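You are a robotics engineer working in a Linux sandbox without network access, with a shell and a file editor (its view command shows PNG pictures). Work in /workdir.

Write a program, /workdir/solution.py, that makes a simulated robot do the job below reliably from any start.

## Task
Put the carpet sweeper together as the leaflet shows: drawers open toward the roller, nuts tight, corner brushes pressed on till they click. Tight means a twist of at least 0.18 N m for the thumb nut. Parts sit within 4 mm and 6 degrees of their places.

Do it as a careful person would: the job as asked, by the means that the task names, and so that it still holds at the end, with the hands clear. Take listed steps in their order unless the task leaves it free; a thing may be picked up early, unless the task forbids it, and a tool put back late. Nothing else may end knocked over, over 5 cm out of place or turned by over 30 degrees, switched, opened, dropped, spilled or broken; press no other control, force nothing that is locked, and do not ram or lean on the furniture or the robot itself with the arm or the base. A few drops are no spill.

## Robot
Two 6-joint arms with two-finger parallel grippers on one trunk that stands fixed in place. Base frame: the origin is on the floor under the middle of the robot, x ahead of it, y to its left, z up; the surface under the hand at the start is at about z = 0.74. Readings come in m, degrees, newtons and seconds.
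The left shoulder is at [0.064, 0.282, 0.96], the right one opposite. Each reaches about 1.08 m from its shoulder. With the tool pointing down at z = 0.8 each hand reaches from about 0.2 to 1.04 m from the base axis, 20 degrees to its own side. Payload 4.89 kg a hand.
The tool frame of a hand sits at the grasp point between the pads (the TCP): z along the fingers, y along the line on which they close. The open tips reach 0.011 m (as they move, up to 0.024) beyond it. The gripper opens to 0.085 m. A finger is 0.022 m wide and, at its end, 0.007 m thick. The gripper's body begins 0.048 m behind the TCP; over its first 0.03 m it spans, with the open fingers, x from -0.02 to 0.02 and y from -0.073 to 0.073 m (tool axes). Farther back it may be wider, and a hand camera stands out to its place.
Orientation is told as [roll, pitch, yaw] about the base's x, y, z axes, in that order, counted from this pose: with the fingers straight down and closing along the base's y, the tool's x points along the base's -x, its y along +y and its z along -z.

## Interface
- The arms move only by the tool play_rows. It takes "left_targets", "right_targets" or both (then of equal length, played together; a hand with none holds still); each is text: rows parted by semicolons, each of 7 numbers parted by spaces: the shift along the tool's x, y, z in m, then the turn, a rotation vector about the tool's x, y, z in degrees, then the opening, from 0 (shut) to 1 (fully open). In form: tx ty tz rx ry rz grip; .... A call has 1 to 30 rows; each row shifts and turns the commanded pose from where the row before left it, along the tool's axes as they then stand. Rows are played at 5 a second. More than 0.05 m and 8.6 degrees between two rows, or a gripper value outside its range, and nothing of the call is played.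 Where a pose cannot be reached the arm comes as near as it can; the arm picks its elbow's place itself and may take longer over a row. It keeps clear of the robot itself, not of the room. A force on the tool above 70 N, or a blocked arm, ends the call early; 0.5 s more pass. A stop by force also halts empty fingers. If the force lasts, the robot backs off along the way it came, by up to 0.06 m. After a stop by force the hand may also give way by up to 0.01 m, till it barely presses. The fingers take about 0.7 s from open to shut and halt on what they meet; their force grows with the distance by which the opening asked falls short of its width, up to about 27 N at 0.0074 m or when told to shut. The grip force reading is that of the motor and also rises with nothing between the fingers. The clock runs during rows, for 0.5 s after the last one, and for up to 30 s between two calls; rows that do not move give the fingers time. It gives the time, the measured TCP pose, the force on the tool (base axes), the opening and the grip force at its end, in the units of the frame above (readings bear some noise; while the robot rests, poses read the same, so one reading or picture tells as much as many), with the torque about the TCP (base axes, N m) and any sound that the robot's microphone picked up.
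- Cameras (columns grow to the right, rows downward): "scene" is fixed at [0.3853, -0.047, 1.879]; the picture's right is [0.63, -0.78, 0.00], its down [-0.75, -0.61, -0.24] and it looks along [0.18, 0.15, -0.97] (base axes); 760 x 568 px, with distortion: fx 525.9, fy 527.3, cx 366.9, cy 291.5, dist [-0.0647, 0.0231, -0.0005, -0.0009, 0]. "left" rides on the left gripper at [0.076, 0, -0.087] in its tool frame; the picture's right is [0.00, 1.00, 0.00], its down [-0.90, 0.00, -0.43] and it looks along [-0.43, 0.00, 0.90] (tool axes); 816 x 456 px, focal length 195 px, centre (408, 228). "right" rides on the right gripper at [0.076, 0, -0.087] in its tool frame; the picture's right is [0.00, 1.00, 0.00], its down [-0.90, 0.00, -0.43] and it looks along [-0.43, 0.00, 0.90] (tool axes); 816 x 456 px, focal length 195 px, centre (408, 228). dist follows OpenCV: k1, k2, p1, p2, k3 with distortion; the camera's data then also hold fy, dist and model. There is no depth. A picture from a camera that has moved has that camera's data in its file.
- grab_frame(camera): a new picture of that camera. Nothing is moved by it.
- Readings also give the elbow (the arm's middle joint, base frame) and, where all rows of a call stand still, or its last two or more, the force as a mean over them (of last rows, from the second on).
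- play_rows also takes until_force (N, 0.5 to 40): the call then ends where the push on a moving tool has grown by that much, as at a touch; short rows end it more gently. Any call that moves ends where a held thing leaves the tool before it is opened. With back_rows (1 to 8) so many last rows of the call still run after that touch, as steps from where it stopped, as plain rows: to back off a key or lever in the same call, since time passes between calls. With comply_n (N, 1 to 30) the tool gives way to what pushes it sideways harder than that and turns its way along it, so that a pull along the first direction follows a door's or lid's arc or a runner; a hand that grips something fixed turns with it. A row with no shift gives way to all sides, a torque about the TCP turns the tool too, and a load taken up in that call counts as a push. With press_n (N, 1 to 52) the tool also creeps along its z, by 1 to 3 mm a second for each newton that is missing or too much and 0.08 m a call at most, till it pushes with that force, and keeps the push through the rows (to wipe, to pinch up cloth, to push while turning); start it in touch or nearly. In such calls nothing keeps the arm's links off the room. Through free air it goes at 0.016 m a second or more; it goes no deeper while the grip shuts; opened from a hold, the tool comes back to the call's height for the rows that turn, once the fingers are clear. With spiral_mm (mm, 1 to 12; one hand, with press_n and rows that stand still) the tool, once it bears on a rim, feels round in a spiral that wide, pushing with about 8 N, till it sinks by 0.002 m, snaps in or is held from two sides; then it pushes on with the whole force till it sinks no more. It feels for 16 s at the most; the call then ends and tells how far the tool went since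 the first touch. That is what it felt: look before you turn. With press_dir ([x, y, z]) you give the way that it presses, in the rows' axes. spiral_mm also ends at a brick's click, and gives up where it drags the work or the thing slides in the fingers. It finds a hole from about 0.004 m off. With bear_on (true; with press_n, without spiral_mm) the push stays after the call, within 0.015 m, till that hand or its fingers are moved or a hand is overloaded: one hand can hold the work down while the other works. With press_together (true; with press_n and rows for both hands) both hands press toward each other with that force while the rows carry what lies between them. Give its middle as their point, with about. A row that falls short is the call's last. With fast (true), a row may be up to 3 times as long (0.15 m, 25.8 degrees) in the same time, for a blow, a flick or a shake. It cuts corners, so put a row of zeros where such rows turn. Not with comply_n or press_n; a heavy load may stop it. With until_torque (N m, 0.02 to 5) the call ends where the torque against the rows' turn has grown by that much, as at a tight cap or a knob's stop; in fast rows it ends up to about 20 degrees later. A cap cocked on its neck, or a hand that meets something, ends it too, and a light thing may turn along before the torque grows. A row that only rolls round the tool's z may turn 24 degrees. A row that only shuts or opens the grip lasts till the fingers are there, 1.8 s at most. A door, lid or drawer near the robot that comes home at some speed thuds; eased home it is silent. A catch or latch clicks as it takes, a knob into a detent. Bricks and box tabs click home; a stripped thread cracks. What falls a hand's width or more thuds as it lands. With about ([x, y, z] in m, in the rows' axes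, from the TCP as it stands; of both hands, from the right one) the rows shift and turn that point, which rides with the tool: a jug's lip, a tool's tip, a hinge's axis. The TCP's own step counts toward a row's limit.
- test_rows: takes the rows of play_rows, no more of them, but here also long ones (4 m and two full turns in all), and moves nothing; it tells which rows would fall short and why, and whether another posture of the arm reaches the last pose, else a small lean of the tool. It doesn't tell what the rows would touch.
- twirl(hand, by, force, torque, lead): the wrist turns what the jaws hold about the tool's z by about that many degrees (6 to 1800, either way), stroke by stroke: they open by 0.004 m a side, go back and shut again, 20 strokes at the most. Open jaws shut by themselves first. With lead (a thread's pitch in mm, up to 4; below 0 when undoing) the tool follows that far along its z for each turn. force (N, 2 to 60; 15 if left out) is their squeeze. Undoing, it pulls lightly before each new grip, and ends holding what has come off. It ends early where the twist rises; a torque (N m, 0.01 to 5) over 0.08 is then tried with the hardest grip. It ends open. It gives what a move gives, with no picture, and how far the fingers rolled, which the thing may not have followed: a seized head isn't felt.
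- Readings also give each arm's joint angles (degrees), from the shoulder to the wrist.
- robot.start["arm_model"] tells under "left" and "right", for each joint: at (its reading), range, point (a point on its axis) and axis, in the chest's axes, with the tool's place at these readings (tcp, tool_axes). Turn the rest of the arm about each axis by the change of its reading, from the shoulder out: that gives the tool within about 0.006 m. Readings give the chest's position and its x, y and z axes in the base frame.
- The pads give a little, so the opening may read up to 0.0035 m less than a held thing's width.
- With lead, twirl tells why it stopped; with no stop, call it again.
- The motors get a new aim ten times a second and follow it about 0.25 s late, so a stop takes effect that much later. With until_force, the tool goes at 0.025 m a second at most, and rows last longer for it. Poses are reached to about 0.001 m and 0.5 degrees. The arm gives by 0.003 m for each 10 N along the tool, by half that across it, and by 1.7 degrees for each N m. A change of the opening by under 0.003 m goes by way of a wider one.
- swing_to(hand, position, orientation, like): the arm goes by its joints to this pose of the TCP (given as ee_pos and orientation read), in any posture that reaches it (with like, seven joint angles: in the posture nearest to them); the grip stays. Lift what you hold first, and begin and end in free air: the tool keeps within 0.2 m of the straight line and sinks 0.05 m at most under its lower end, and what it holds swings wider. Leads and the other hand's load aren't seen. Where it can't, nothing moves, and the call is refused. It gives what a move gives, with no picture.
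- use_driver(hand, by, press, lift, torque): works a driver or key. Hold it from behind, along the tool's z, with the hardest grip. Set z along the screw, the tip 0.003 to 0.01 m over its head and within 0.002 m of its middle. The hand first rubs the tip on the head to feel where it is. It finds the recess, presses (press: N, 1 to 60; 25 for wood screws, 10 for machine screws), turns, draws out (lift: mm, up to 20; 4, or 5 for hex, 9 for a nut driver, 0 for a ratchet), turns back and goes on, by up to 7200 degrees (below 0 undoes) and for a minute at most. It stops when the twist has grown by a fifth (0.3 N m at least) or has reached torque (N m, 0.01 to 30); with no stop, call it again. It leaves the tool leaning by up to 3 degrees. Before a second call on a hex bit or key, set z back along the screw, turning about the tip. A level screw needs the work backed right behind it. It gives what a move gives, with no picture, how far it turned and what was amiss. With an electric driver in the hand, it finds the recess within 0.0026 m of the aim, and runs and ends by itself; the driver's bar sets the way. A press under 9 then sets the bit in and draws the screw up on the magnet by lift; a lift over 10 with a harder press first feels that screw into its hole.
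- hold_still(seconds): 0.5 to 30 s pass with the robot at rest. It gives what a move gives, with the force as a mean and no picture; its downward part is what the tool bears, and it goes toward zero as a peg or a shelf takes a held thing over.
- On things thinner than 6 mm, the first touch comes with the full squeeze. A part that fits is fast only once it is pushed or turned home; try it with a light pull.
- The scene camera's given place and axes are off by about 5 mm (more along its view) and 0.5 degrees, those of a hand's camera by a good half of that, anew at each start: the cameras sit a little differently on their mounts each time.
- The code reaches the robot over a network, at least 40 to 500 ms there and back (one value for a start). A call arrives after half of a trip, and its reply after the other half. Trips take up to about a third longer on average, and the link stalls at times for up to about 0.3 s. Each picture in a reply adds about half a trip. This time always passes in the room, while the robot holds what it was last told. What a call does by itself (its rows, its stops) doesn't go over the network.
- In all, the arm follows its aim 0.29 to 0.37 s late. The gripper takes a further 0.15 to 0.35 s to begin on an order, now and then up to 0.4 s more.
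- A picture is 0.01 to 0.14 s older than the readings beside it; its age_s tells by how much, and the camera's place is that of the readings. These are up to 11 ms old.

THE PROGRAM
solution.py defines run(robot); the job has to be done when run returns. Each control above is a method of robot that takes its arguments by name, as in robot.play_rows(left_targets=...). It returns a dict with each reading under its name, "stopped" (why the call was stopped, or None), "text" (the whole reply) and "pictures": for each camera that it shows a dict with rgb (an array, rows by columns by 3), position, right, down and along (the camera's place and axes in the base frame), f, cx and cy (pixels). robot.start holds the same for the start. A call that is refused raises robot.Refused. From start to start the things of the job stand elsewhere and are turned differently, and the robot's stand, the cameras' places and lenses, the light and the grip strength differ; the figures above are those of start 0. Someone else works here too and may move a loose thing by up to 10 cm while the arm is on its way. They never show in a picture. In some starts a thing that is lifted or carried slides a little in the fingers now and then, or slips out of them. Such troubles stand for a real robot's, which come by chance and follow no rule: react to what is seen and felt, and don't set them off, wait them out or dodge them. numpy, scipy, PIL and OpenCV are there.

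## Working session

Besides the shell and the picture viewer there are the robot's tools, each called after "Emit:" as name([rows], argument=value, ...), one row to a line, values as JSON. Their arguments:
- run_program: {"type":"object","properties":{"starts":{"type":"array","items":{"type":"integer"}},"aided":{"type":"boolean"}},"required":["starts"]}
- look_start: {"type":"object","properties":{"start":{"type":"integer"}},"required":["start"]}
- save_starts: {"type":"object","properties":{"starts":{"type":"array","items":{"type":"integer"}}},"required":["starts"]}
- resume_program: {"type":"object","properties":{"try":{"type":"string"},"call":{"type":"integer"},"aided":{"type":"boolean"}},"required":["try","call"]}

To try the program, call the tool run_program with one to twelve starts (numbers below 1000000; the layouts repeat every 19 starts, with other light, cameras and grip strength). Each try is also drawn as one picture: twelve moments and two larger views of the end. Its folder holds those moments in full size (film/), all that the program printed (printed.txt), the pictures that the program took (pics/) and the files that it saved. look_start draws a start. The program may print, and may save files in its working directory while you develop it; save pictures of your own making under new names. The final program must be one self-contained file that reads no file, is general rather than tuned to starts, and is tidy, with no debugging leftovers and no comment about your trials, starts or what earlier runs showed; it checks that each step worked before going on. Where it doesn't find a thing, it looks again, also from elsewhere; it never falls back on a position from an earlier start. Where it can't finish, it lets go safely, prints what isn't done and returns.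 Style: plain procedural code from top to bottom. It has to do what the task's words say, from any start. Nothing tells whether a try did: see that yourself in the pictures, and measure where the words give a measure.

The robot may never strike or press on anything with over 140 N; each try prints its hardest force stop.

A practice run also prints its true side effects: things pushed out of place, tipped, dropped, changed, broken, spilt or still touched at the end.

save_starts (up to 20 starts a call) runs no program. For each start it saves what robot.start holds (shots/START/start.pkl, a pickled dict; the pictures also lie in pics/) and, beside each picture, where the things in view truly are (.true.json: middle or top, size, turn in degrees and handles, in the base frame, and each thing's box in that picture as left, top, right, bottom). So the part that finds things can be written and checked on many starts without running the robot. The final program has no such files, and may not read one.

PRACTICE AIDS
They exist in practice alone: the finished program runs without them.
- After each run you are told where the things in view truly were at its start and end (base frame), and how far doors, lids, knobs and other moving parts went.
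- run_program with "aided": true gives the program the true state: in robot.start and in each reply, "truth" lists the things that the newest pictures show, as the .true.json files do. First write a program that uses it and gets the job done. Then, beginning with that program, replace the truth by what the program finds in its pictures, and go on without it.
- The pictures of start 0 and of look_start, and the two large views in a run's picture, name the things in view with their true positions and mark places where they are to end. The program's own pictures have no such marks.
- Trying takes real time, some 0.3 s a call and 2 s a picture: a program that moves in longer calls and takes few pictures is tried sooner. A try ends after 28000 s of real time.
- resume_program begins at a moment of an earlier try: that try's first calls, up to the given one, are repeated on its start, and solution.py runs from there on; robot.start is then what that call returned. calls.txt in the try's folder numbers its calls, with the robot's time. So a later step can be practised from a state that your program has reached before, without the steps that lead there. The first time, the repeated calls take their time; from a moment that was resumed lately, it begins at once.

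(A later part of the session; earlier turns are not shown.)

View /workdir/v/a.png

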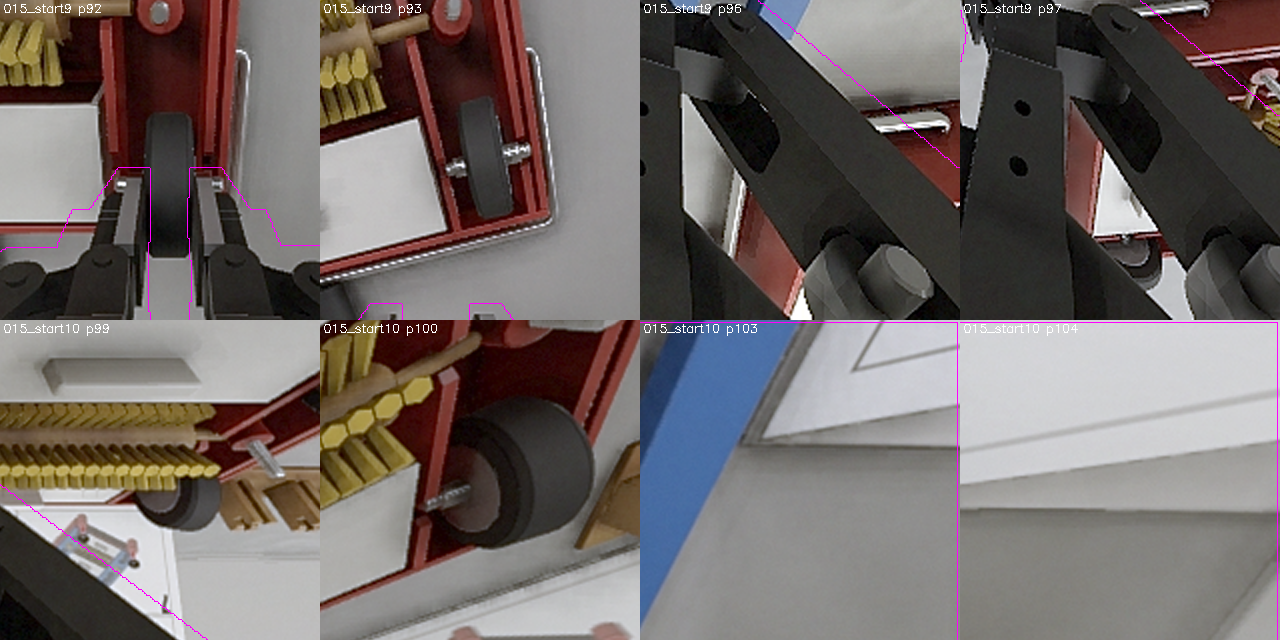

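```bash
cd /workdir && ls && wc -l src/*.py
```

```text
dev
pics
runs
shots
solution.py
src
start0
v
   84 src/10_base.py
  344 src/20_vision.py
  126 src/30_motion.py
  122 src/40_look.py
  324 src/50_task.py
 1000 total
```

```bash
cd /workdir && cat src/10_base.py src/20_vision.py
```

```text
"""Puts the carpet sweeper together: drawers, roller, wheels, plates, thumb nuts, corner brushes.

Lengths are in mm and angles in degrees; heights count from the table. A pose is a 4 x 4 matrix.
A hand's frame has z up along the fingers, y along the line on which they close, and the camera
on its -x side. Every part's frame is laid so that the fingers close along its y.
"""
import cv2
import numpy as np
from scipy.spatial.transform import Rotation

TABLE = np.array([0, 0, 740.0])
FULL_OPENING = 85.0
REACH = 806
WRIST_RANGE = 160
CLEAR_HEIGHT = 125
LOOKOUT_HEIGHT = 285

job = {}


class Trouble(Exception):
    """Something that keeps a step from going on."""


# ---------------------------------------------------------------- poses

def pose(x=0.0, y=0.0, z=0.0, yaw=0.0, pitch=0.0, roll=0.0):
    result = np.eye(4)
    result[:3, :3] = Rotation.from_euler("xyz", [roll, pitch, yaw], degrees=True).as_matrix()
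    result[:3, 3] = x, y, z
    return result


def numbers(frame):
    """x, y, z, yaw, pitch and roll of a pose."""
    roll, pitch, yaw = Rotation.from_matrix(frame[:3, :3]).as_euler("xyz", degrees=True)
    return np.array([*frame[:3, 3], yaw, pitch, roll])


def nudge(change):
    """The pose made of a shift and a rotation vector."""
    result = np.eye(4)
    result[:3, :3] = Rotation.from_rotvec(change[3:6], degrees=True).as_matrix()
    result[:3, 3] = change[:3]
    return result


def change_between(first, second):
    """The shift and rotation vector from one pose to another, along the first one's axes."""
    step = within(first, second)
    return np.r_[step[:3, 3], Rotation.from_matrix(step[:3, :3]).as_rotvec(degrees=True)]


def within(outer, frame):
    """A pose told in another pose's frame."""
    return np.linalg.inv(outer) @ frame


def place(frame, points):
    return np.asarray(points, float) @ frame[:3, :3].T + frame[:3, 3]


def raised(frame, rise):
    return pose(z=rise) @ frame


def at_height(frame, z):
    return raised(frame, z - frame[2, 3])


def apart(first, second):
    """The level distance between two poses."""
    return float(np.linalg.norm(first[:2, 3] - second[:2, 3]))


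def lean_of(frame):
    return float(np.degrees(np.arccos(min(frame[2, 2], 1))))


def wrapped(angle):
    return (angle + 180) % 360 - 180


CAMERA_MOUNT = pose(-76.3, 0, 86.7, 90, 0, 180 - 25.445)


# ---------------------------------------------------------------- the things

def box(xs, ys, zs):
    return np.array([(x, y, z) for x in xs for y in ys for z in zs], float)


def disc(radius, heights, x=0.0, y=0.0):
    turn = np.radians(np.arange(0, 360, 10))
    return np.array([(x + radius * np.cos(a), y + radius * np.sin(a), z) for z in heights for a in turn])


def both(value):
    return -value, value


RIM = 38.8
RED, YELLOW, BLUE = (1.6, -3.2, 1.6, 0), (0, 2, -2, 0), (-1.6, 0, 1.6, 0)
WHITE, DARK_GREY, GREY_ON_RED = (0.8, 0.8, 0.8, -2.4), (-3.8, 0, 2.6, 1.2), (-1.4, 2.2, 2.2, -0.1)
HALF_TURNS = [pose(), pose(yaw=180)]
ANY_TURNS = [pose(yaw=yaw) for yaw in range(0, 360, 15)]

# How each thing looks:
#   colour   weights on red, green and blue under which it stands out from the table
#   solids   convex bodies that make up its outline, trusted only above the height "lowest"; holes likewise
#   edge     height of its clearest edges; repeat: the turn after which it looks the same
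#   rests    heights at which its frame may lie
LOOKS = {
    "shell": dict(colour=RED, lowest=RIM - 0.1, edge=RIM, repeat=360, rests=[0], holes=[],
                  solids=[box(both(133.65), both(93.65), (0, RIM))] + [disc(18.75, (0, RIM), x, -112) for x in both(115)]),
    "drawer": dict(colour=WHITE, lowest=0, edge=35, repeat=180, rests=[0], holes=[],
                   solids=[box(both(82.75), both(26.85), [34.9])]),
    "roller": dict(colour=YELLOW, lowest=-9, edge=3, repeat=180, rests=[24], holes=[],
                   solids=[np.vstack([box(both(71.5), both(26.6), both(2)), box(both(71.5), both(15.5), [22.5])]),
                           disc(3, both(97))[:, [2, 0, 1]]]),
    "wheel": dict(colour=DARK_GREY, lowest=-99, edge=4, repeat=180, rests=[34], holes=[],
                  solids=[np.vstack([disc(26.8, both(5)), disc(24, both(7.9))])[:, [0, 2, 1]]]),
    "plate": dict(colour=BLUE, lowest=6.9, edge=7, repeat=180, rests=[10, 0],
                  solids=[box(both(93.75), both(28.85), (0, 7))],
                  holes=[box((31.4 * side, 88.5 * side), both(11.65), [7]) for side in both(1)] + [disc(3.8, [7])]),
    "nut": dict(colour=YELLOW, lowest=0, edge=11, repeat=0, rests=[0],
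                solids=[disc(12.2, [13])], holes=[disc(3.2, [13])]),
    "brush": dict(colour=YELLOW, lowest=0, edge=19, repeat=0, rests=[0],
                  solids=[disc(22.5, [20])], holes=[disc(9.5, [18.5])]),
}
LOOKS["seated wheel"] = {**LOOKS["wheel"], "colour": GREY_ON_RED}

# How each part is handled, in the order of the leaflet:
#   slots    its places in the shell's frame (x along the roller, y toward the handle)
#   entry    how far above its slot it is still clear of the shell
#   bulk     the room that it takes
#   grasps   hand poses in its frame; turns: the turns that make no difference to it
#   width    the opening at which it is held, between those for taking it and for letting it go
PARTS = {
    "drawer": dict(slots=[pose(0, 61.7, 3.5), pose(0, -61.7, 3.5, 180)], entry=40,
                   bulk=box(both(83), both(27), (0, 35)), turns=[pose()],
                   grasps=[pose(0, 0, 61, yaw) for yaw in (0, 180)], take=30, width=8.1, leave=22),
    "roller": dict(slots=[pose(0, 0, 33.5)], entry=15, gap=5,
                   bulk=box(both(97), both(27), both(24)), turns=HALF_TURNS, bias=1,
                   grasps=[pose(x, 0, 29.5) for x in (0, 25, -25)], take=46, width=31.6, leave=42),
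    "wheel": dict(slots=[pose(x, y, 34, 90) for x in both(107) for y in both(60)], entry=15, gap=5,
                  bulk=box(both(27), both(9), both(27)),
                  turns=[half @ pose(pitch=pitch) for half in HALF_TURNS for pitch in (0, -12, 12, -24, 24)],
                  grasps=[pose(z=35.5)], take=32, width=16, leave=26),
    "plate": dict(slots=[pose(x, 0, RIM, 90) for x in both(107)], entry=27,
                  bulk=box(both(94), both(29), (0, 7)), turns=HALF_TURNS, bias=1,
                  grasps=[pose(x, 0, 20.3) for x in (44, -44)], take=74, width=58, leave=66),
    "nut": dict(slots=[pose(x, 0, RIM + 7) for x in both(107)], entry=18,
                bulk=disc(13, (0, 13)), turns=ANY_TURNS, gap=7.5,
                grasps=[pose(z=25.5)], take=44, width=24.6, leave=37),
    "brush": dict(slots=[pose(x, -112, RIM, 90) for x in both(115)], entry=16,
                  bulk=disc(23, (0, 22)), turns=ANY_TURNS, slot_turns=HALF_TURNS,
                  grasps=[pose(z=31)], take=64, width=45, squeeze=41.5, leave=54),
}


def gripper_solids(opening):
    """The gripper as convex solids in the hand's frame, a little larger than it is."""
    gap, tip = opening / 2 - 0.8, -tip_reach(opening) - 1
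    solids = [np.vstack([box(both(17), both(24), [51]), box(both(36), both(40), [75])])]
    links = [((12, gap, gap + 10, tip), (12, gap, gap + 18, tip + 40)),
             ((13, gap + 8, gap + 32, tip + 42), (15, 30, 73, 82)),
             ((21, gap - 1, gap + 16, tip + 38), (21, 4, 24, 75))]
    for side in both(1):
        for link in links:
            solids.append(np.vstack([box(both(x), (side * inner, side * outer), [z]) for x, inner, outer, z in link]))
    return solids


# ---------------------------------------------------------------- pictures

def hand_of(picture):
    """The hand's pose when the picture was taken, freed of the offset between camera data and readings."""
    return pose(*(-picture["arm"]["bias"] - TABLE)) @ picture["hand"]


def camera_of(picture):
    return hand_of(picture) @ picture["arm"]["mount"]


def project(picture, points):
    """Pixels of points, and the points in the camera's axes."""
    seen = place(np.linalg.inv(camera_of(picture)), points)
    return picture["f"] * seen[..., :2] / np.maximum(seen[..., 2:], 1) + picture["centre"], seen


def sample(image, pixels):
    pixels = np.clip(pixels, -9999, 9999).astype(np.float32)
    return cv2.remap(image, pixels[..., 0], pixels[..., 1], cv2.INTER_LINEAR)


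def masked(picture, solids):
    """The picture with what the solids hide marked as not free."""
    free = picture["free"].copy()
    for solid in solids:
        pixels, seen = project(picture, solid)
        if seen[:, 2].min() > 5:
            cv2.fillConvexPoly(free, cv2.convexHull(np.round(pixels).astype(np.int32)), 0)
    return {**picture, "free": free}


def grab(arm):
    """A new picture of the hand's camera, scaled so that the table reads 1 in every colour."""
    shot = job["robot"].grab_frame(camera=arm["name"])["pictures"][arm["name"]]
    camera = pose(*1000 * np.array(shot["position"]))
    camera[:3, :3] = Rotation.from_matrix(np.c_[shot["right"], shot["down"], shot["along"]]).as_matrix()
    image = shot["rgb"].astype(np.float32)
    picture = {"arm": arm, "hand": camera @ np.linalg.inv(CAMERA_MOUNT), "f": shot["f"],
               "centre": np.array([shot["cx"], shot["cy"]]) - 0.5,
               "free": np.pad(np.ones(np.subtract(image.shape[:2], 2), np.float32), 1)}
    arm["pictures"] += 1
    arm["bias"] += np.clip((hand_of(picture) - read_pose(arm))[:3, 3], -2, 2) / min(arm["pictures"], 12)
    picture = masked(picture, [place(hand_of(picture), solid) for solid in gripper_solids(read_opening(arm))])
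    colours = image[::3, ::3][picture["free"][::3, ::3] > 0]
    greyish = (colours.min(1) > 0.55 * colours.max(1)) & (colours.max(1) > 0.6 * np.median(colours.max(1)))
    picture["image"] = image / (np.median(colours[greyish] if greyish.any() else colours, axis=0) + 1e-3)
    job["last_picture"] = picture
    return picture


def standing_out(image, kind):
    """How much more each pixel has of the thing's colour than the table has."""
    *weights, offset = LOOKS[kind]["colour"]
    return image @ np.float32(weights) + offset


# ---------------------------------------------------------------- fitting outlines

def outline(picture, solids, covers, frame, lowest):
    """Points on the uncovered outline of joined convex solids as the camera sees it, and outward pixel normals."""
    eye = camera_of(picture)[:3, 3]

    def flat(own):
        points = place(frame, own)
        return 100 * (points[:, :2] - eye[:2]) / np.maximum(eye[2] - points[:, 2:], 1)

    hulls = [solid[cv2.convexHull(np.float32(flat(solid)), returnPoints=False)[:, 0]] for solid in solids + covers]
    points, tangents = [np.zeros((0, 3))], [np.zeros((0, 3))]
    for hull in hulls[:len(solids)]:
        sides = np.roll(hull, -1, 0) - hull
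        counts = np.maximum(1, np.round(np.linalg.norm(sides, axis=1) / 3)).astype(int)
        which = np.repeat(np.arange(len(hull)), counts)
        share = np.concatenate([(np.arange(count) + 0.5) / count for count in counts])
        own = hull[which] + share[:, None] * sides[which]
        keep = own[:, 2] >= lowest
        for other in hulls:
            if other is not hull:
                corners = flat(other)
                ways = np.roll(corners, -1, 0) - corners
                inward = ways[:, ::-1] * [-1, 1] / (np.linalg.norm(ways, axis=1, keepdims=True) + 1e-9)
                keep &= ((flat(own)[:, None] - corners) * inward).sum(2).min(1) < -1
        points.append(place(frame, own[keep]))
        tangents.append(sides[which][keep] @ frame[:3, :3].T)
    points, tangents = np.vstack(points), np.vstack(tangents)
    along = project(picture, points + 0.01 * tangents)[0] - project(picture, points)[0]
    return points, along[:, ::-1] * [-1, 1] / (np.linalg.norm(along, axis=1, keepdims=True) + 1e-12)


def edges(picture, kind, frame, span):
    """Looks for the edge within span pixels of each visible point of the thing's outline.

    Gives rows of: the point (3), the pixels that it moves outward per mm of shift (3),
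    the edge's offset in pixels, its strength, and how much the colour inside it stands out.
    """
    look = LOOKS[kind]
    covers = [place(slot, PARTS[name]["bulk"]) for name, slot in job["fitted"] if kind == "shell"]
    outer, inner = (outline(picture, look[key], covers, frame, look["lowest"]) for key in ("solids", "holes"))
    points, normals = np.vstack([outer[0], inner[0]]), np.vstack([outer[1], -inner[1]])
    if not len(points):
        return np.zeros((0, 9))
    pixels, seen = project(picture, points)
    steps = np.arange(-span - 1.5, span + 1.51, 0.5)
    line = pixels[:, None] + steps[:, None] * normals[:, None]
    beside = normals[:, None, ::-1] * [-1, 1]
    profile = standing_out(sum(sample(picture["image"], line + shift * beside) for shift in (-0.8, 0, 0.8)) / 3, kind)
    free = sample(picture["free"], line) > 0.99
    fall = (profile[:, :-4] - profile[:, 4:]) * free[:, 2:-2]
    before, here, after = fall[:, :-2], fall[:, 1:-1], fall[:, 2:]
    peaks = np.where((here >= before) & (here > after) & (profile[:, :-6] > 0.12), here, 0)
    best = np.arange(len(points)), (peaks * np.exp(-0.5 * (steps[3:-3] / span) ** 2)).argmax(1)
    bend = np.minimum(before[best] - 2 * here[best] + after[best], -1e-6)
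    offset = steps[3:-3][best[1]] + np.clip(0.25 * (before[best] - after[best]) / bend, -0.5, 0.5)
    pull = np.c_[normals, -(normals * seen[:, :2]).sum(1) / seen[:, 2]] * picture["f"] / seen[:, 2:]
    rows = np.c_[points, pull @ camera_of(picture)[:3, :3].T, offset, peaks[best], profile[best]]
    return rows[free[:, abs(steps) <= 2].all(1) & (seen[:, 2] > 20)]


def leverage(found, frame):
    """How the outline points move outward as the frame shifts along, and turns about, its own axes."""
    axes, pull = frame[:3, :3], found[:, 3:6]
    return np.c_[pull @ axes, np.radians(np.cross(found[:, :3] - frame[:3, 3], pull) @ axes)]


def agreement(pictures, kind, frame):
    """The share of the visible outline at which the pictures show an edge of the thing's colour."""
    found = np.vstack([edges(picture, kind, frame, 2) for picture in pictures])
    good = (abs(found[:, 6]) < 1.3) & (found[:, 7] > 0.1) & (found[:, 8] > 0.15)
    return float(good.sum() / max(len(found), 20))


def fit(pictures, kind, frame, leeway, spans=(5, 5, 3, 3, 2, 1.5, 1.5), mount_leeway=None):
    """Moves a thing's frame, within its leeway, till its outline lies on the pictures' edges.

    With mount_leeway the place of the camera on its hand is corrected too.
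    """
    arm, first_frame = pictures[0]["arm"], frame
    first_mount = arm["mount"]
    leeway = np.maximum(np.r_[leeway, np.zeros(6) if mount_leeway is None else mount_leeway], 1e-4)
    change = np.zeros(12)
    for span in spans:
        stiffness, force = np.diag(leeway ** -2.0), -change / leeway ** 2
        for picture in pictures:
            found = edges(picture, kind, frame, span)
            slopes = np.c_[leverage(found, frame), -leverage(found, camera_of(picture))]
            weighted = slopes.T * np.clip(found[:, 7] / 0.12 - 0.5, 0, 1) / (1 + (3 * found[:, 6] / span) ** 2)
            stiffness, force = stiffness + weighted @ slopes, force + weighted @ found[:, 6]
        change += np.linalg.solve(stiffness, force)
        frame = first_frame @ nudge(change[:6])
        if mount_leeway is not None:
            arm["mount"] = first_mount @ nudge(change[6:])
    return frame


def fit_level(pictures, kind, frame):
    """Fits a thing that lies level at a known height."""
    return fit(pictures, kind, frame, [6, 6, 0, 0, 0, 4 if LOOKS[kind]["repeat"] else 0])


# ---------------------------------------------------------------- searching the table

CELL = 3.0


def table_grid(centre, radius, z):
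    """Points CELL apart, at one height, on the part of the working area that lies near the centre."""
    xs = np.arange(max(200, centre[0] - radius), min(1150, centre[0] + radius), CELL)
    ys = np.arange(max(-720, centre[1] - radius), min(720, centre[1] + radius), CELL)
    return np.dstack([*np.meshgrid(xs, ys), np.full((len(ys), len(xs)), z)])


def seen_from_above(picture, grid):
    """The picture laid out on a grid, and how well it shows each cell, from 0 to 1."""
    pixels, seen = project(picture, grid)
    steepness = (camera_of(picture)[2, 3] - grid[..., 2]) / np.linalg.norm(seen, axis=2)
    free = cv2.erode(np.float32((sample(picture["free"], pixels) > 0.99) & (seen[..., 2] > 20)), np.ones((5, 5)))
    return sample(picture["image"], pixels), np.float32(free * np.clip(2.5 * (steepness - 0.55), 0, 1) ** 2)


def slopes_of(values):
    smooth = cv2.GaussianBlur(np.float32(values), (0, 0), 0.9)
    return np.stack([cv2.Sobel(smooth, -1, 1, 0, scale=0.125), cv2.Sobel(smooth, -1, 0, 1, scale=0.125)])


def footprint(kind, yaw, size):
    """The thing seen from above on a square of 2 size + 1 cells."""
    fine = np.zeros((4 * (2 * size + 1),) * 2, np.uint8)
    for key, shade in ("solids", 255), ("holes", 0):
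        for solid in LOOKS[kind][key]:
            corners = 4 * (place(pose(yaw=yaw), solid)[:, :2] / CELL + size) + 1.5
            cv2.fillConvexPoly(fine, cv2.convexHull(np.round(corners).astype(np.int32)), shade)
    return cv2.resize(fine, None, fx=0.25, fy=0.25, interpolation=cv2.INTER_AREA) / np.float32(255)


def likely_places(pictures, kind, centre, radius, count):
    """The poses near the centre at which the table, seen from above, best matches the thing's footprint."""
    look = LOOKS[kind]
    size = int(np.linalg.norm(np.vstack(look["solids"])[:, :2], axis=1).max() / CELL) + 4
    grid = table_grid(centre, radius + size * CELL, look["rests"][0] + look["edge"])
    field, total = np.zeros((3, *grid.shape[:2]), np.float32), np.zeros(grid.shape[:2], np.float32)
    for picture in pictures:
        image, weight = seen_from_above(picture, grid)
        shade = np.maximum(standing_out(image, kind), -0.1)
        slopes = slopes_of(shade)
        field += weight * np.stack([*slopes / np.sqrt((slopes ** 2).sum(0) + 0.06 ** 2), np.clip(shade / 0.4, 0, 1)])
        total += weight
    field /= np.maximum(total, 0.3)
    yaws, scores = np.arange(0, max(look["repeat"], 1), 4), []
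    for yaw in yaws:
        shape = footprint(kind, yaw, size)
        rims = slopes_of(shape)
        patterns = *rims / np.linalg.norm(rims, axis=0).sum(), shape / shape.sum()
        across, along, filled = (cv2.filter2D(layer, -1, pattern, borderType=cv2.BORDER_CONSTANT)
                                 for layer, pattern in zip(field, patterns))
        scores.append((across + along) * np.sqrt(np.maximum(filled, 0)))
    best, turn = np.max(scores, 0), np.argmax(scores, 0)
    best[np.linalg.norm(grid[..., :2] - centre[:2], axis=2) > radius] = 0
    places = []
    while len(places) < count and best.max() > 0.15:
        cell = np.unravel_index(best.argmax(), best.shape)
        places.append(pose(*grid[cell][:2], look["rests"][0], yaws[turn[cell]]))
        best[np.linalg.norm(grid - grid[cell], axis=2) < 22] = 0
    return places


def find(pictures, kind, centre, radius, count):
    """The things of a kind that the pictures show near the centre, the best seen first."""
    found = []
    for rough in likely_places(pictures, kind, centre, radius, count):
        views = [picture for picture in pictures if len(edges(picture, kind, rough, 2)) >= 20]
        views = sorted(views, key=lambda picture: apart(camera_of(picture), rough))[:2]
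        if len(views) < min(2, len(pictures)):
            continue
        fits = [fit_level(views, kind, at_height(rough, z)) for z in LOOKS[kind]["rests"]]
        frame = max(fits, key=lambda frame: agreement(views, kind, frame))
        shares = [agreement([view], kind, frame) for view in views]
        if max(shares) > 0.66 and min(shares) > 0.4:
            found.append((np.mean(shares), frame))
    frames = []
    for _, frame in sorted(found, key=lambda pair: -pair[0]):
        if all(apart(frame, other) > 1.6 * np.vstack(LOOKS[kind]["solids"])[:, 1].max() + 10 for other in frames):
            frames.append(frame)
    return frames


def clutter(pictures, grid):
    """1 at the cells of a grid that aren't seen to be bare table."""
    marks, total = np.zeros(grid.shape[:2]), np.zeros(grid.shape[:2])
    for picture in pictures:
        image, weight = seen_from_above(picture, grid)
        grey = image.mean(2)
        odd = (np.ptp(image, axis=2) > 0.2 * grey) | (grey < 0.45) | (np.linalg.norm(slopes_of(grey), axis=0) > 0.045)
        marks, total = marks + weight * odd, total + weight
    return np.uint8((marks > 0.4 * total) | (total < 0.1))
```

```bash
cd /workdir && cat src/30_motion.py src/40_look.py
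```

```text
# ---------------------------------------------------------------- moving the hands

def read_pose(arm):
    reply, name = job["reply"], arm["name"]
    roll, pitch, yaw = reply[name + "_orientation"]
    return pose(*(1000 * np.array(reply[name + "_ee_pos"]) - TABLE), yaw, pitch, roll)


def read_opening(arm):
    return 1000 * job["reply"][arm["name"] + "_opening"]


def new_arm(name, side):
    arm = {"name": name, "side": side, "mount": CAMERA_MOUNT, "bias": np.zeros(3), "pictures": 0, "hold": None}
    arm["aim"] = read_pose(arm)
    arm["opening"] = min(FULL_OPENING, read_opening(arm))
    return arm


def tip_reach(opening):
    """How far the fingertips stand beyond the tool point."""
    return float(np.interp(opening, [0, 12, 25, 42, 59, 72, 85], [24, 24.2, 23.8, 22.3, 19.1, 15.6, 10.8]))


def from_shoulder(arm, point):
    """A point told from the shoulder, and the heading at which the arm's plane has to stand for it."""
    offset = point - [60, 420 * arm["side"], 960] + TABLE
    aside = np.arcsin(min(134 / np.hypot(*offset[:2]), 1))
    return offset, np.degrees(np.arctan2(offset[1], offset[0]) + arm["side"] * aside)


def stretch(arm, frame):
    """How far upper arm and forearm have to reach for this pose of the hand."""
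    wrist, heading = from_shoulder(arm, place(frame, [0, 0, 242]))
    outward = pose(yaw=heading)[:3, 0]
    lean = np.arctan2(frame[:3, 2] @ outward, frame[2, 2])
    return np.hypot(wrist @ outward - 100 * np.cos(lean), wrist[2] + 100 * np.sin(lean))


def wrist_turn(arm, frame):
    """How far the wrist stands from the middle of its range at this pose of the hand."""
    return wrapped(numbers(frame)[3] - from_shoulder(arm, place(frame, [0, 0, 242]))[1])


def rows_along(arm, goals, stride, sweep=7.5):
    """Rows that lead the hand through the goals, turning the way that the wrist's range allows."""
    rows, here = [], arm["aim"]
    for goal in goals:
        first, last = numbers(here), numbers(goal)
        swing = wrist_turn(arm, goal) - wrist_turn(arm, here)
        last[3] = first[3] + swing + wrapped(last[3] - first[3] - swing)
        span = last - first
        count = int(max(np.linalg.norm(span[:3]) / stride, np.linalg.norm(span[3:]) / sweep)) + 1
        for index in range(1, count + 1):
            there = pose(*(first + span * index / count))
            rows.append(change_between(here, there) * [-0.001, 0.001, -0.001, -1, 1, -1])
            here = there
    return rows


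def targets(arm, rows):
    grip = arm["opening"] / FULL_OPENING
    text = "; ".join(" ".join(f"{value:.6f}" for value in [*row, grip]) for row in rows)
    return {arm["name"] + "_targets": text}


def play(arm, rows, **options):
    job["reply"] = job["robot"].play_rows(**targets(arm, rows), **options)
    return job["reply"]


def move(arm, *goals, stride=40, **options):
    """Moves the hand through the goals. Returns why it was stopped on the way, or None."""
    rows = rows_along(arm, goals, stride) + [np.zeros(6)]
    for first in range(0, len(rows), 30):
        stopped = play(arm, rows[first:first + 30], **options)["stopped"]
        if stopped:
            arm["aim"] = read_pose(arm)
            return stopped
    miss = change_between(goals[-1], read_pose(arm))
    astray = np.linalg.norm(miss[:3]) > 4 or np.linalg.norm(miss[3:]) > 2.5
    arm["aim"] = goals[-1] @ nudge(miss * (1 if astray else 0.25))
    return None


def feel_to(arm, goal, stride=5, force=4):
    """Moves slowly to the goal, or till the hand meets something. Returns how far above the goal it ended."""
    move(arm, goal, stride=stride, until_force=force)
    return read_pose(arm)[2, 3] - goal[2, 3]


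def travel(arm, goal, height=CLEAR_HEIGHT):
    """Goes to the goal by way of the given height. Sideways it goes on the robot's side of both ends."""
    here = arm["aim"]
    start, end = at_height(here, max(height, here[2, 3])), at_height(goal, max(height, goal[2, 3]))
    way = [start] if start[2, 3] > here[2, 3] + 1 else []
    ahead = end[0, 3] - start[0, 3]
    if abs(ahead) > 30 and abs(end[1, 3] - start[1, 3]) > 130 and min(start[2, 3], end[2, 3]) < LOOKOUT_HEIGHT - 5:
        way.append(pose(x=-ahead) @ end if ahead > 0 else pose(x=ahead) @ start)
    way += [end, goal] if end[2, 3] > goal[2, 3] + 1 else [goal]
    if "short" in job["robot"].test_rows(**targets(arm, rows_along(arm, way, 100, 25)))["text"]:
        raise Trouble(f"the {arm['name']} hand can't reach {np.round(goal[:3, 3])}")
    stopped = move(arm, *way)
    if stopped:
        raise Trouble(f"the {arm['name']} hand was stopped: {stopped}")


def set_opening(arm, opening):
    """Opens or shuts the fingers and returns the opening that they came to."""
    arm["opening"] = opening
    play(arm, [np.zeros(6)] * 2)
    return read_opening(arm)


def park(arm):
    home = pose(430, 480 * arm["side"], LOOKOUT_HEIGHT + 15)
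    if apart(arm["aim"], home) > 10:
        travel(arm, home)


def make_room_for(arm):
    for other in job["arms"]:
        if other is not arm:
            park(other)


# ---------------------------------------------------------------- looking for things

def look_at(arm, frame, distance, turn=0, tilt=0):
    """A picture of a place, from as nearly above it as the arm's reach allows."""
    point = frame[:3, 3]
    heading = from_shoulder(arm, point)[1]
    hand = pose(yaw=turn, pitch=tilt) @ pose(-0.12 * distance, 0, distance) @ pose(*-CAMERA_MOUNT[:3, 3])
    views = [pose(*point, heading, -lean) @ hand for lean in range(0, 45, 4)]
    make_room_for(arm)
    travel(arm, next((view for view in views if stretch(arm, view) < REACH), views[-1]))
    return grab(arm)


def nearest_arm(frame):
    return min(job["arms"], key=lambda arm: stretch(arm, pose(*frame[:3, 3])))


def survey():
    """Takes pictures of the whole working area, each time from slightly other places."""
    shift = np.array([(0, 0), (-45, 55), (30, -50), (-60, -40)][job["surveys"] % 4])
    job["surveys"] += 1
    job["overview"] = []
    for arm in job["arms"]:
        make_room_for(arm)
        arm["opening"] = FULL_OPENING
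        for spot, pitch in ((480, 330), 0), ((780, 360), -10), ((760, 120), -10), ((520, 110), 0):
            x, y = spot + shift
            travel(arm, pose(x, y * arm["side"], LOOKOUT_HEIGHT, 0, pitch))
            job["overview"].append(grab(arm))


def search_shell():
    for _ in range(3):
        survey()
        found = find(job["overview"], "shell", np.array([650, 0]), 450, 4)
        if found:
            job["shell"] = found[0]
            return
    raise Trouble("the shell is nowhere to be seen")


def calibrate(arm):
    """Finds how the camera sits on the hand, from views of the shell. Returns whether they all agree."""
    rim = raised(job["shell"], RIM)
    views = (-95, 18, 200), (-80, -12, 200), (0, 0, 165), (0, -15, 220), (80, -12, 200), (95, 18, 200)
    pictures = [look_at(arm, rim, distance, turn, tilt) for turn, tilt, distance in views]
    arm["mount"] = CAMERA_MOUNT
    job["shell"] = fit(pictures, "shell", job["shell"], [8, 8, 0, 0, 0, 3], (10, 10, 6, 6, 4, 3, 2, 2, 1.5, 1.5),
                       mount_leeway=[3, 3, 3, 0.6, 0.6, 0.6])
    note("calibrated", arm["name"], numbers(job["shell"])[:4], change_between(CAMERA_MOUNT, arm["mount"]), np.array([agreement([p], "shell", job["shell"]) for p in pictures]))  #D
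    return min(agreement([picture], "shell", job["shell"]) for picture in pictures) > 0.7


def track_shell(picture):
    """Brings the shell's pose up to date from a picture that looks into it."""
    shell = fit_level([picture], "shell", job["shell"])
    trace("shell", change_between(job["shell"], shell)[[0, 1, 5]], agreement([picture], "shell", shell))  #D
    if agreement([picture], "shell", shell) < 0.65:
        found = find([picture], "shell", job["shell"][:3, 3], 130, 4)
        if not found:
            job["shell_lost"] = True
            raise Trouble("the shell isn't where it was")
        shell = found[0]
    job["shell"] = shell


def is_loose(part):
    """Whether a part lies in the working area and outside the shell."""
    x, y = within(job["shell"], part)[:2, 3]
    return (abs(x) > 140 or not -125 < y < (170 if abs(x) < 40 else 100)) and apart(job["shell"], part) < 750


def leads_for(kind):
    """Where the overview shows loose parts of a kind."""
    found = find(job["overview"], kind, np.array([650, 0]), 680, 8 + 3 * len(PARTS[kind]["slots"]))
    trace("leads", kind, *[numbers(part)[:4].round() for part in found])  #D
    return [part for part in found if is_loose(part)]


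def locate(kind):
    """Finds a part that is still to be fitted and returns its pose as seen from close by."""
    for attempt in range(4):
        while job["leads"]:
            lead = job["leads"].pop(0)
            picture = look_at(nearest_arm(lead), lead, 240)
            found = [part for part in find([picture], kind, lead[:3, 3], 130, 7) if is_loose(part)]
            found.sort(key=lambda part: apart(part, lead))
            trace("close look", kind, numbers(lead)[:4], *[numbers(part)[:4] for part in found])  #D
            if found:
                job["leads"] = found + [other for other in job["leads"] if all(apart(other, part) > 20 for part in found)]
                return found[0]
        if attempt < 3:
            survey()
            job["leads"] = leads_for(kind)
    raise Trouble(f"no further {kind} is to be seen")


def facing_right_way(drawer):
    """The drawer's pose, turned so that its open side is at -y. The closed side shows a bright wall."""
    arm = nearest_arm(drawer)
    toward = np.sign((from_shoulder(arm, drawer[:3, 3])[0] @ drawer[:3, 1]))
    near = drawer if toward > 0 else drawer @ pose(yaw=180)
    for aside in 95, 130:
        picture = look_at(arm, near @ pose(y=-aside), 235)
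        near = confirm(picture, "drawer", near)
        wall, table = (np.median(sample(picture["image"], project(picture, place(near, strip))[0][None]).mean(2))
                       for strip in (box(range(-60, 61, 4), [-26.85], zs) for zs in (range(8, 23, 2), (-8, -6, -4))))
        note("drawer side", wall / table)  #D
        if abs(wall / table - 1.2) > 0.15:
            break
    return near if wall / table < 1.2 else near @ pose(yaw=180)


def confirm(picture, kind, part, least=0.6):
    """The part's pose, refined, if the picture shows it about where it was."""
    seen = fit_level([picture], kind, part)
    trace("confirm", kind, change_between(part, seen)[[0, 1, 5]], agreement([picture], kind, seen))  #D
    if agreement([picture], kind, seen) < least:
        raise Trouble(f"the {kind} isn't where it was")
    return seen
```

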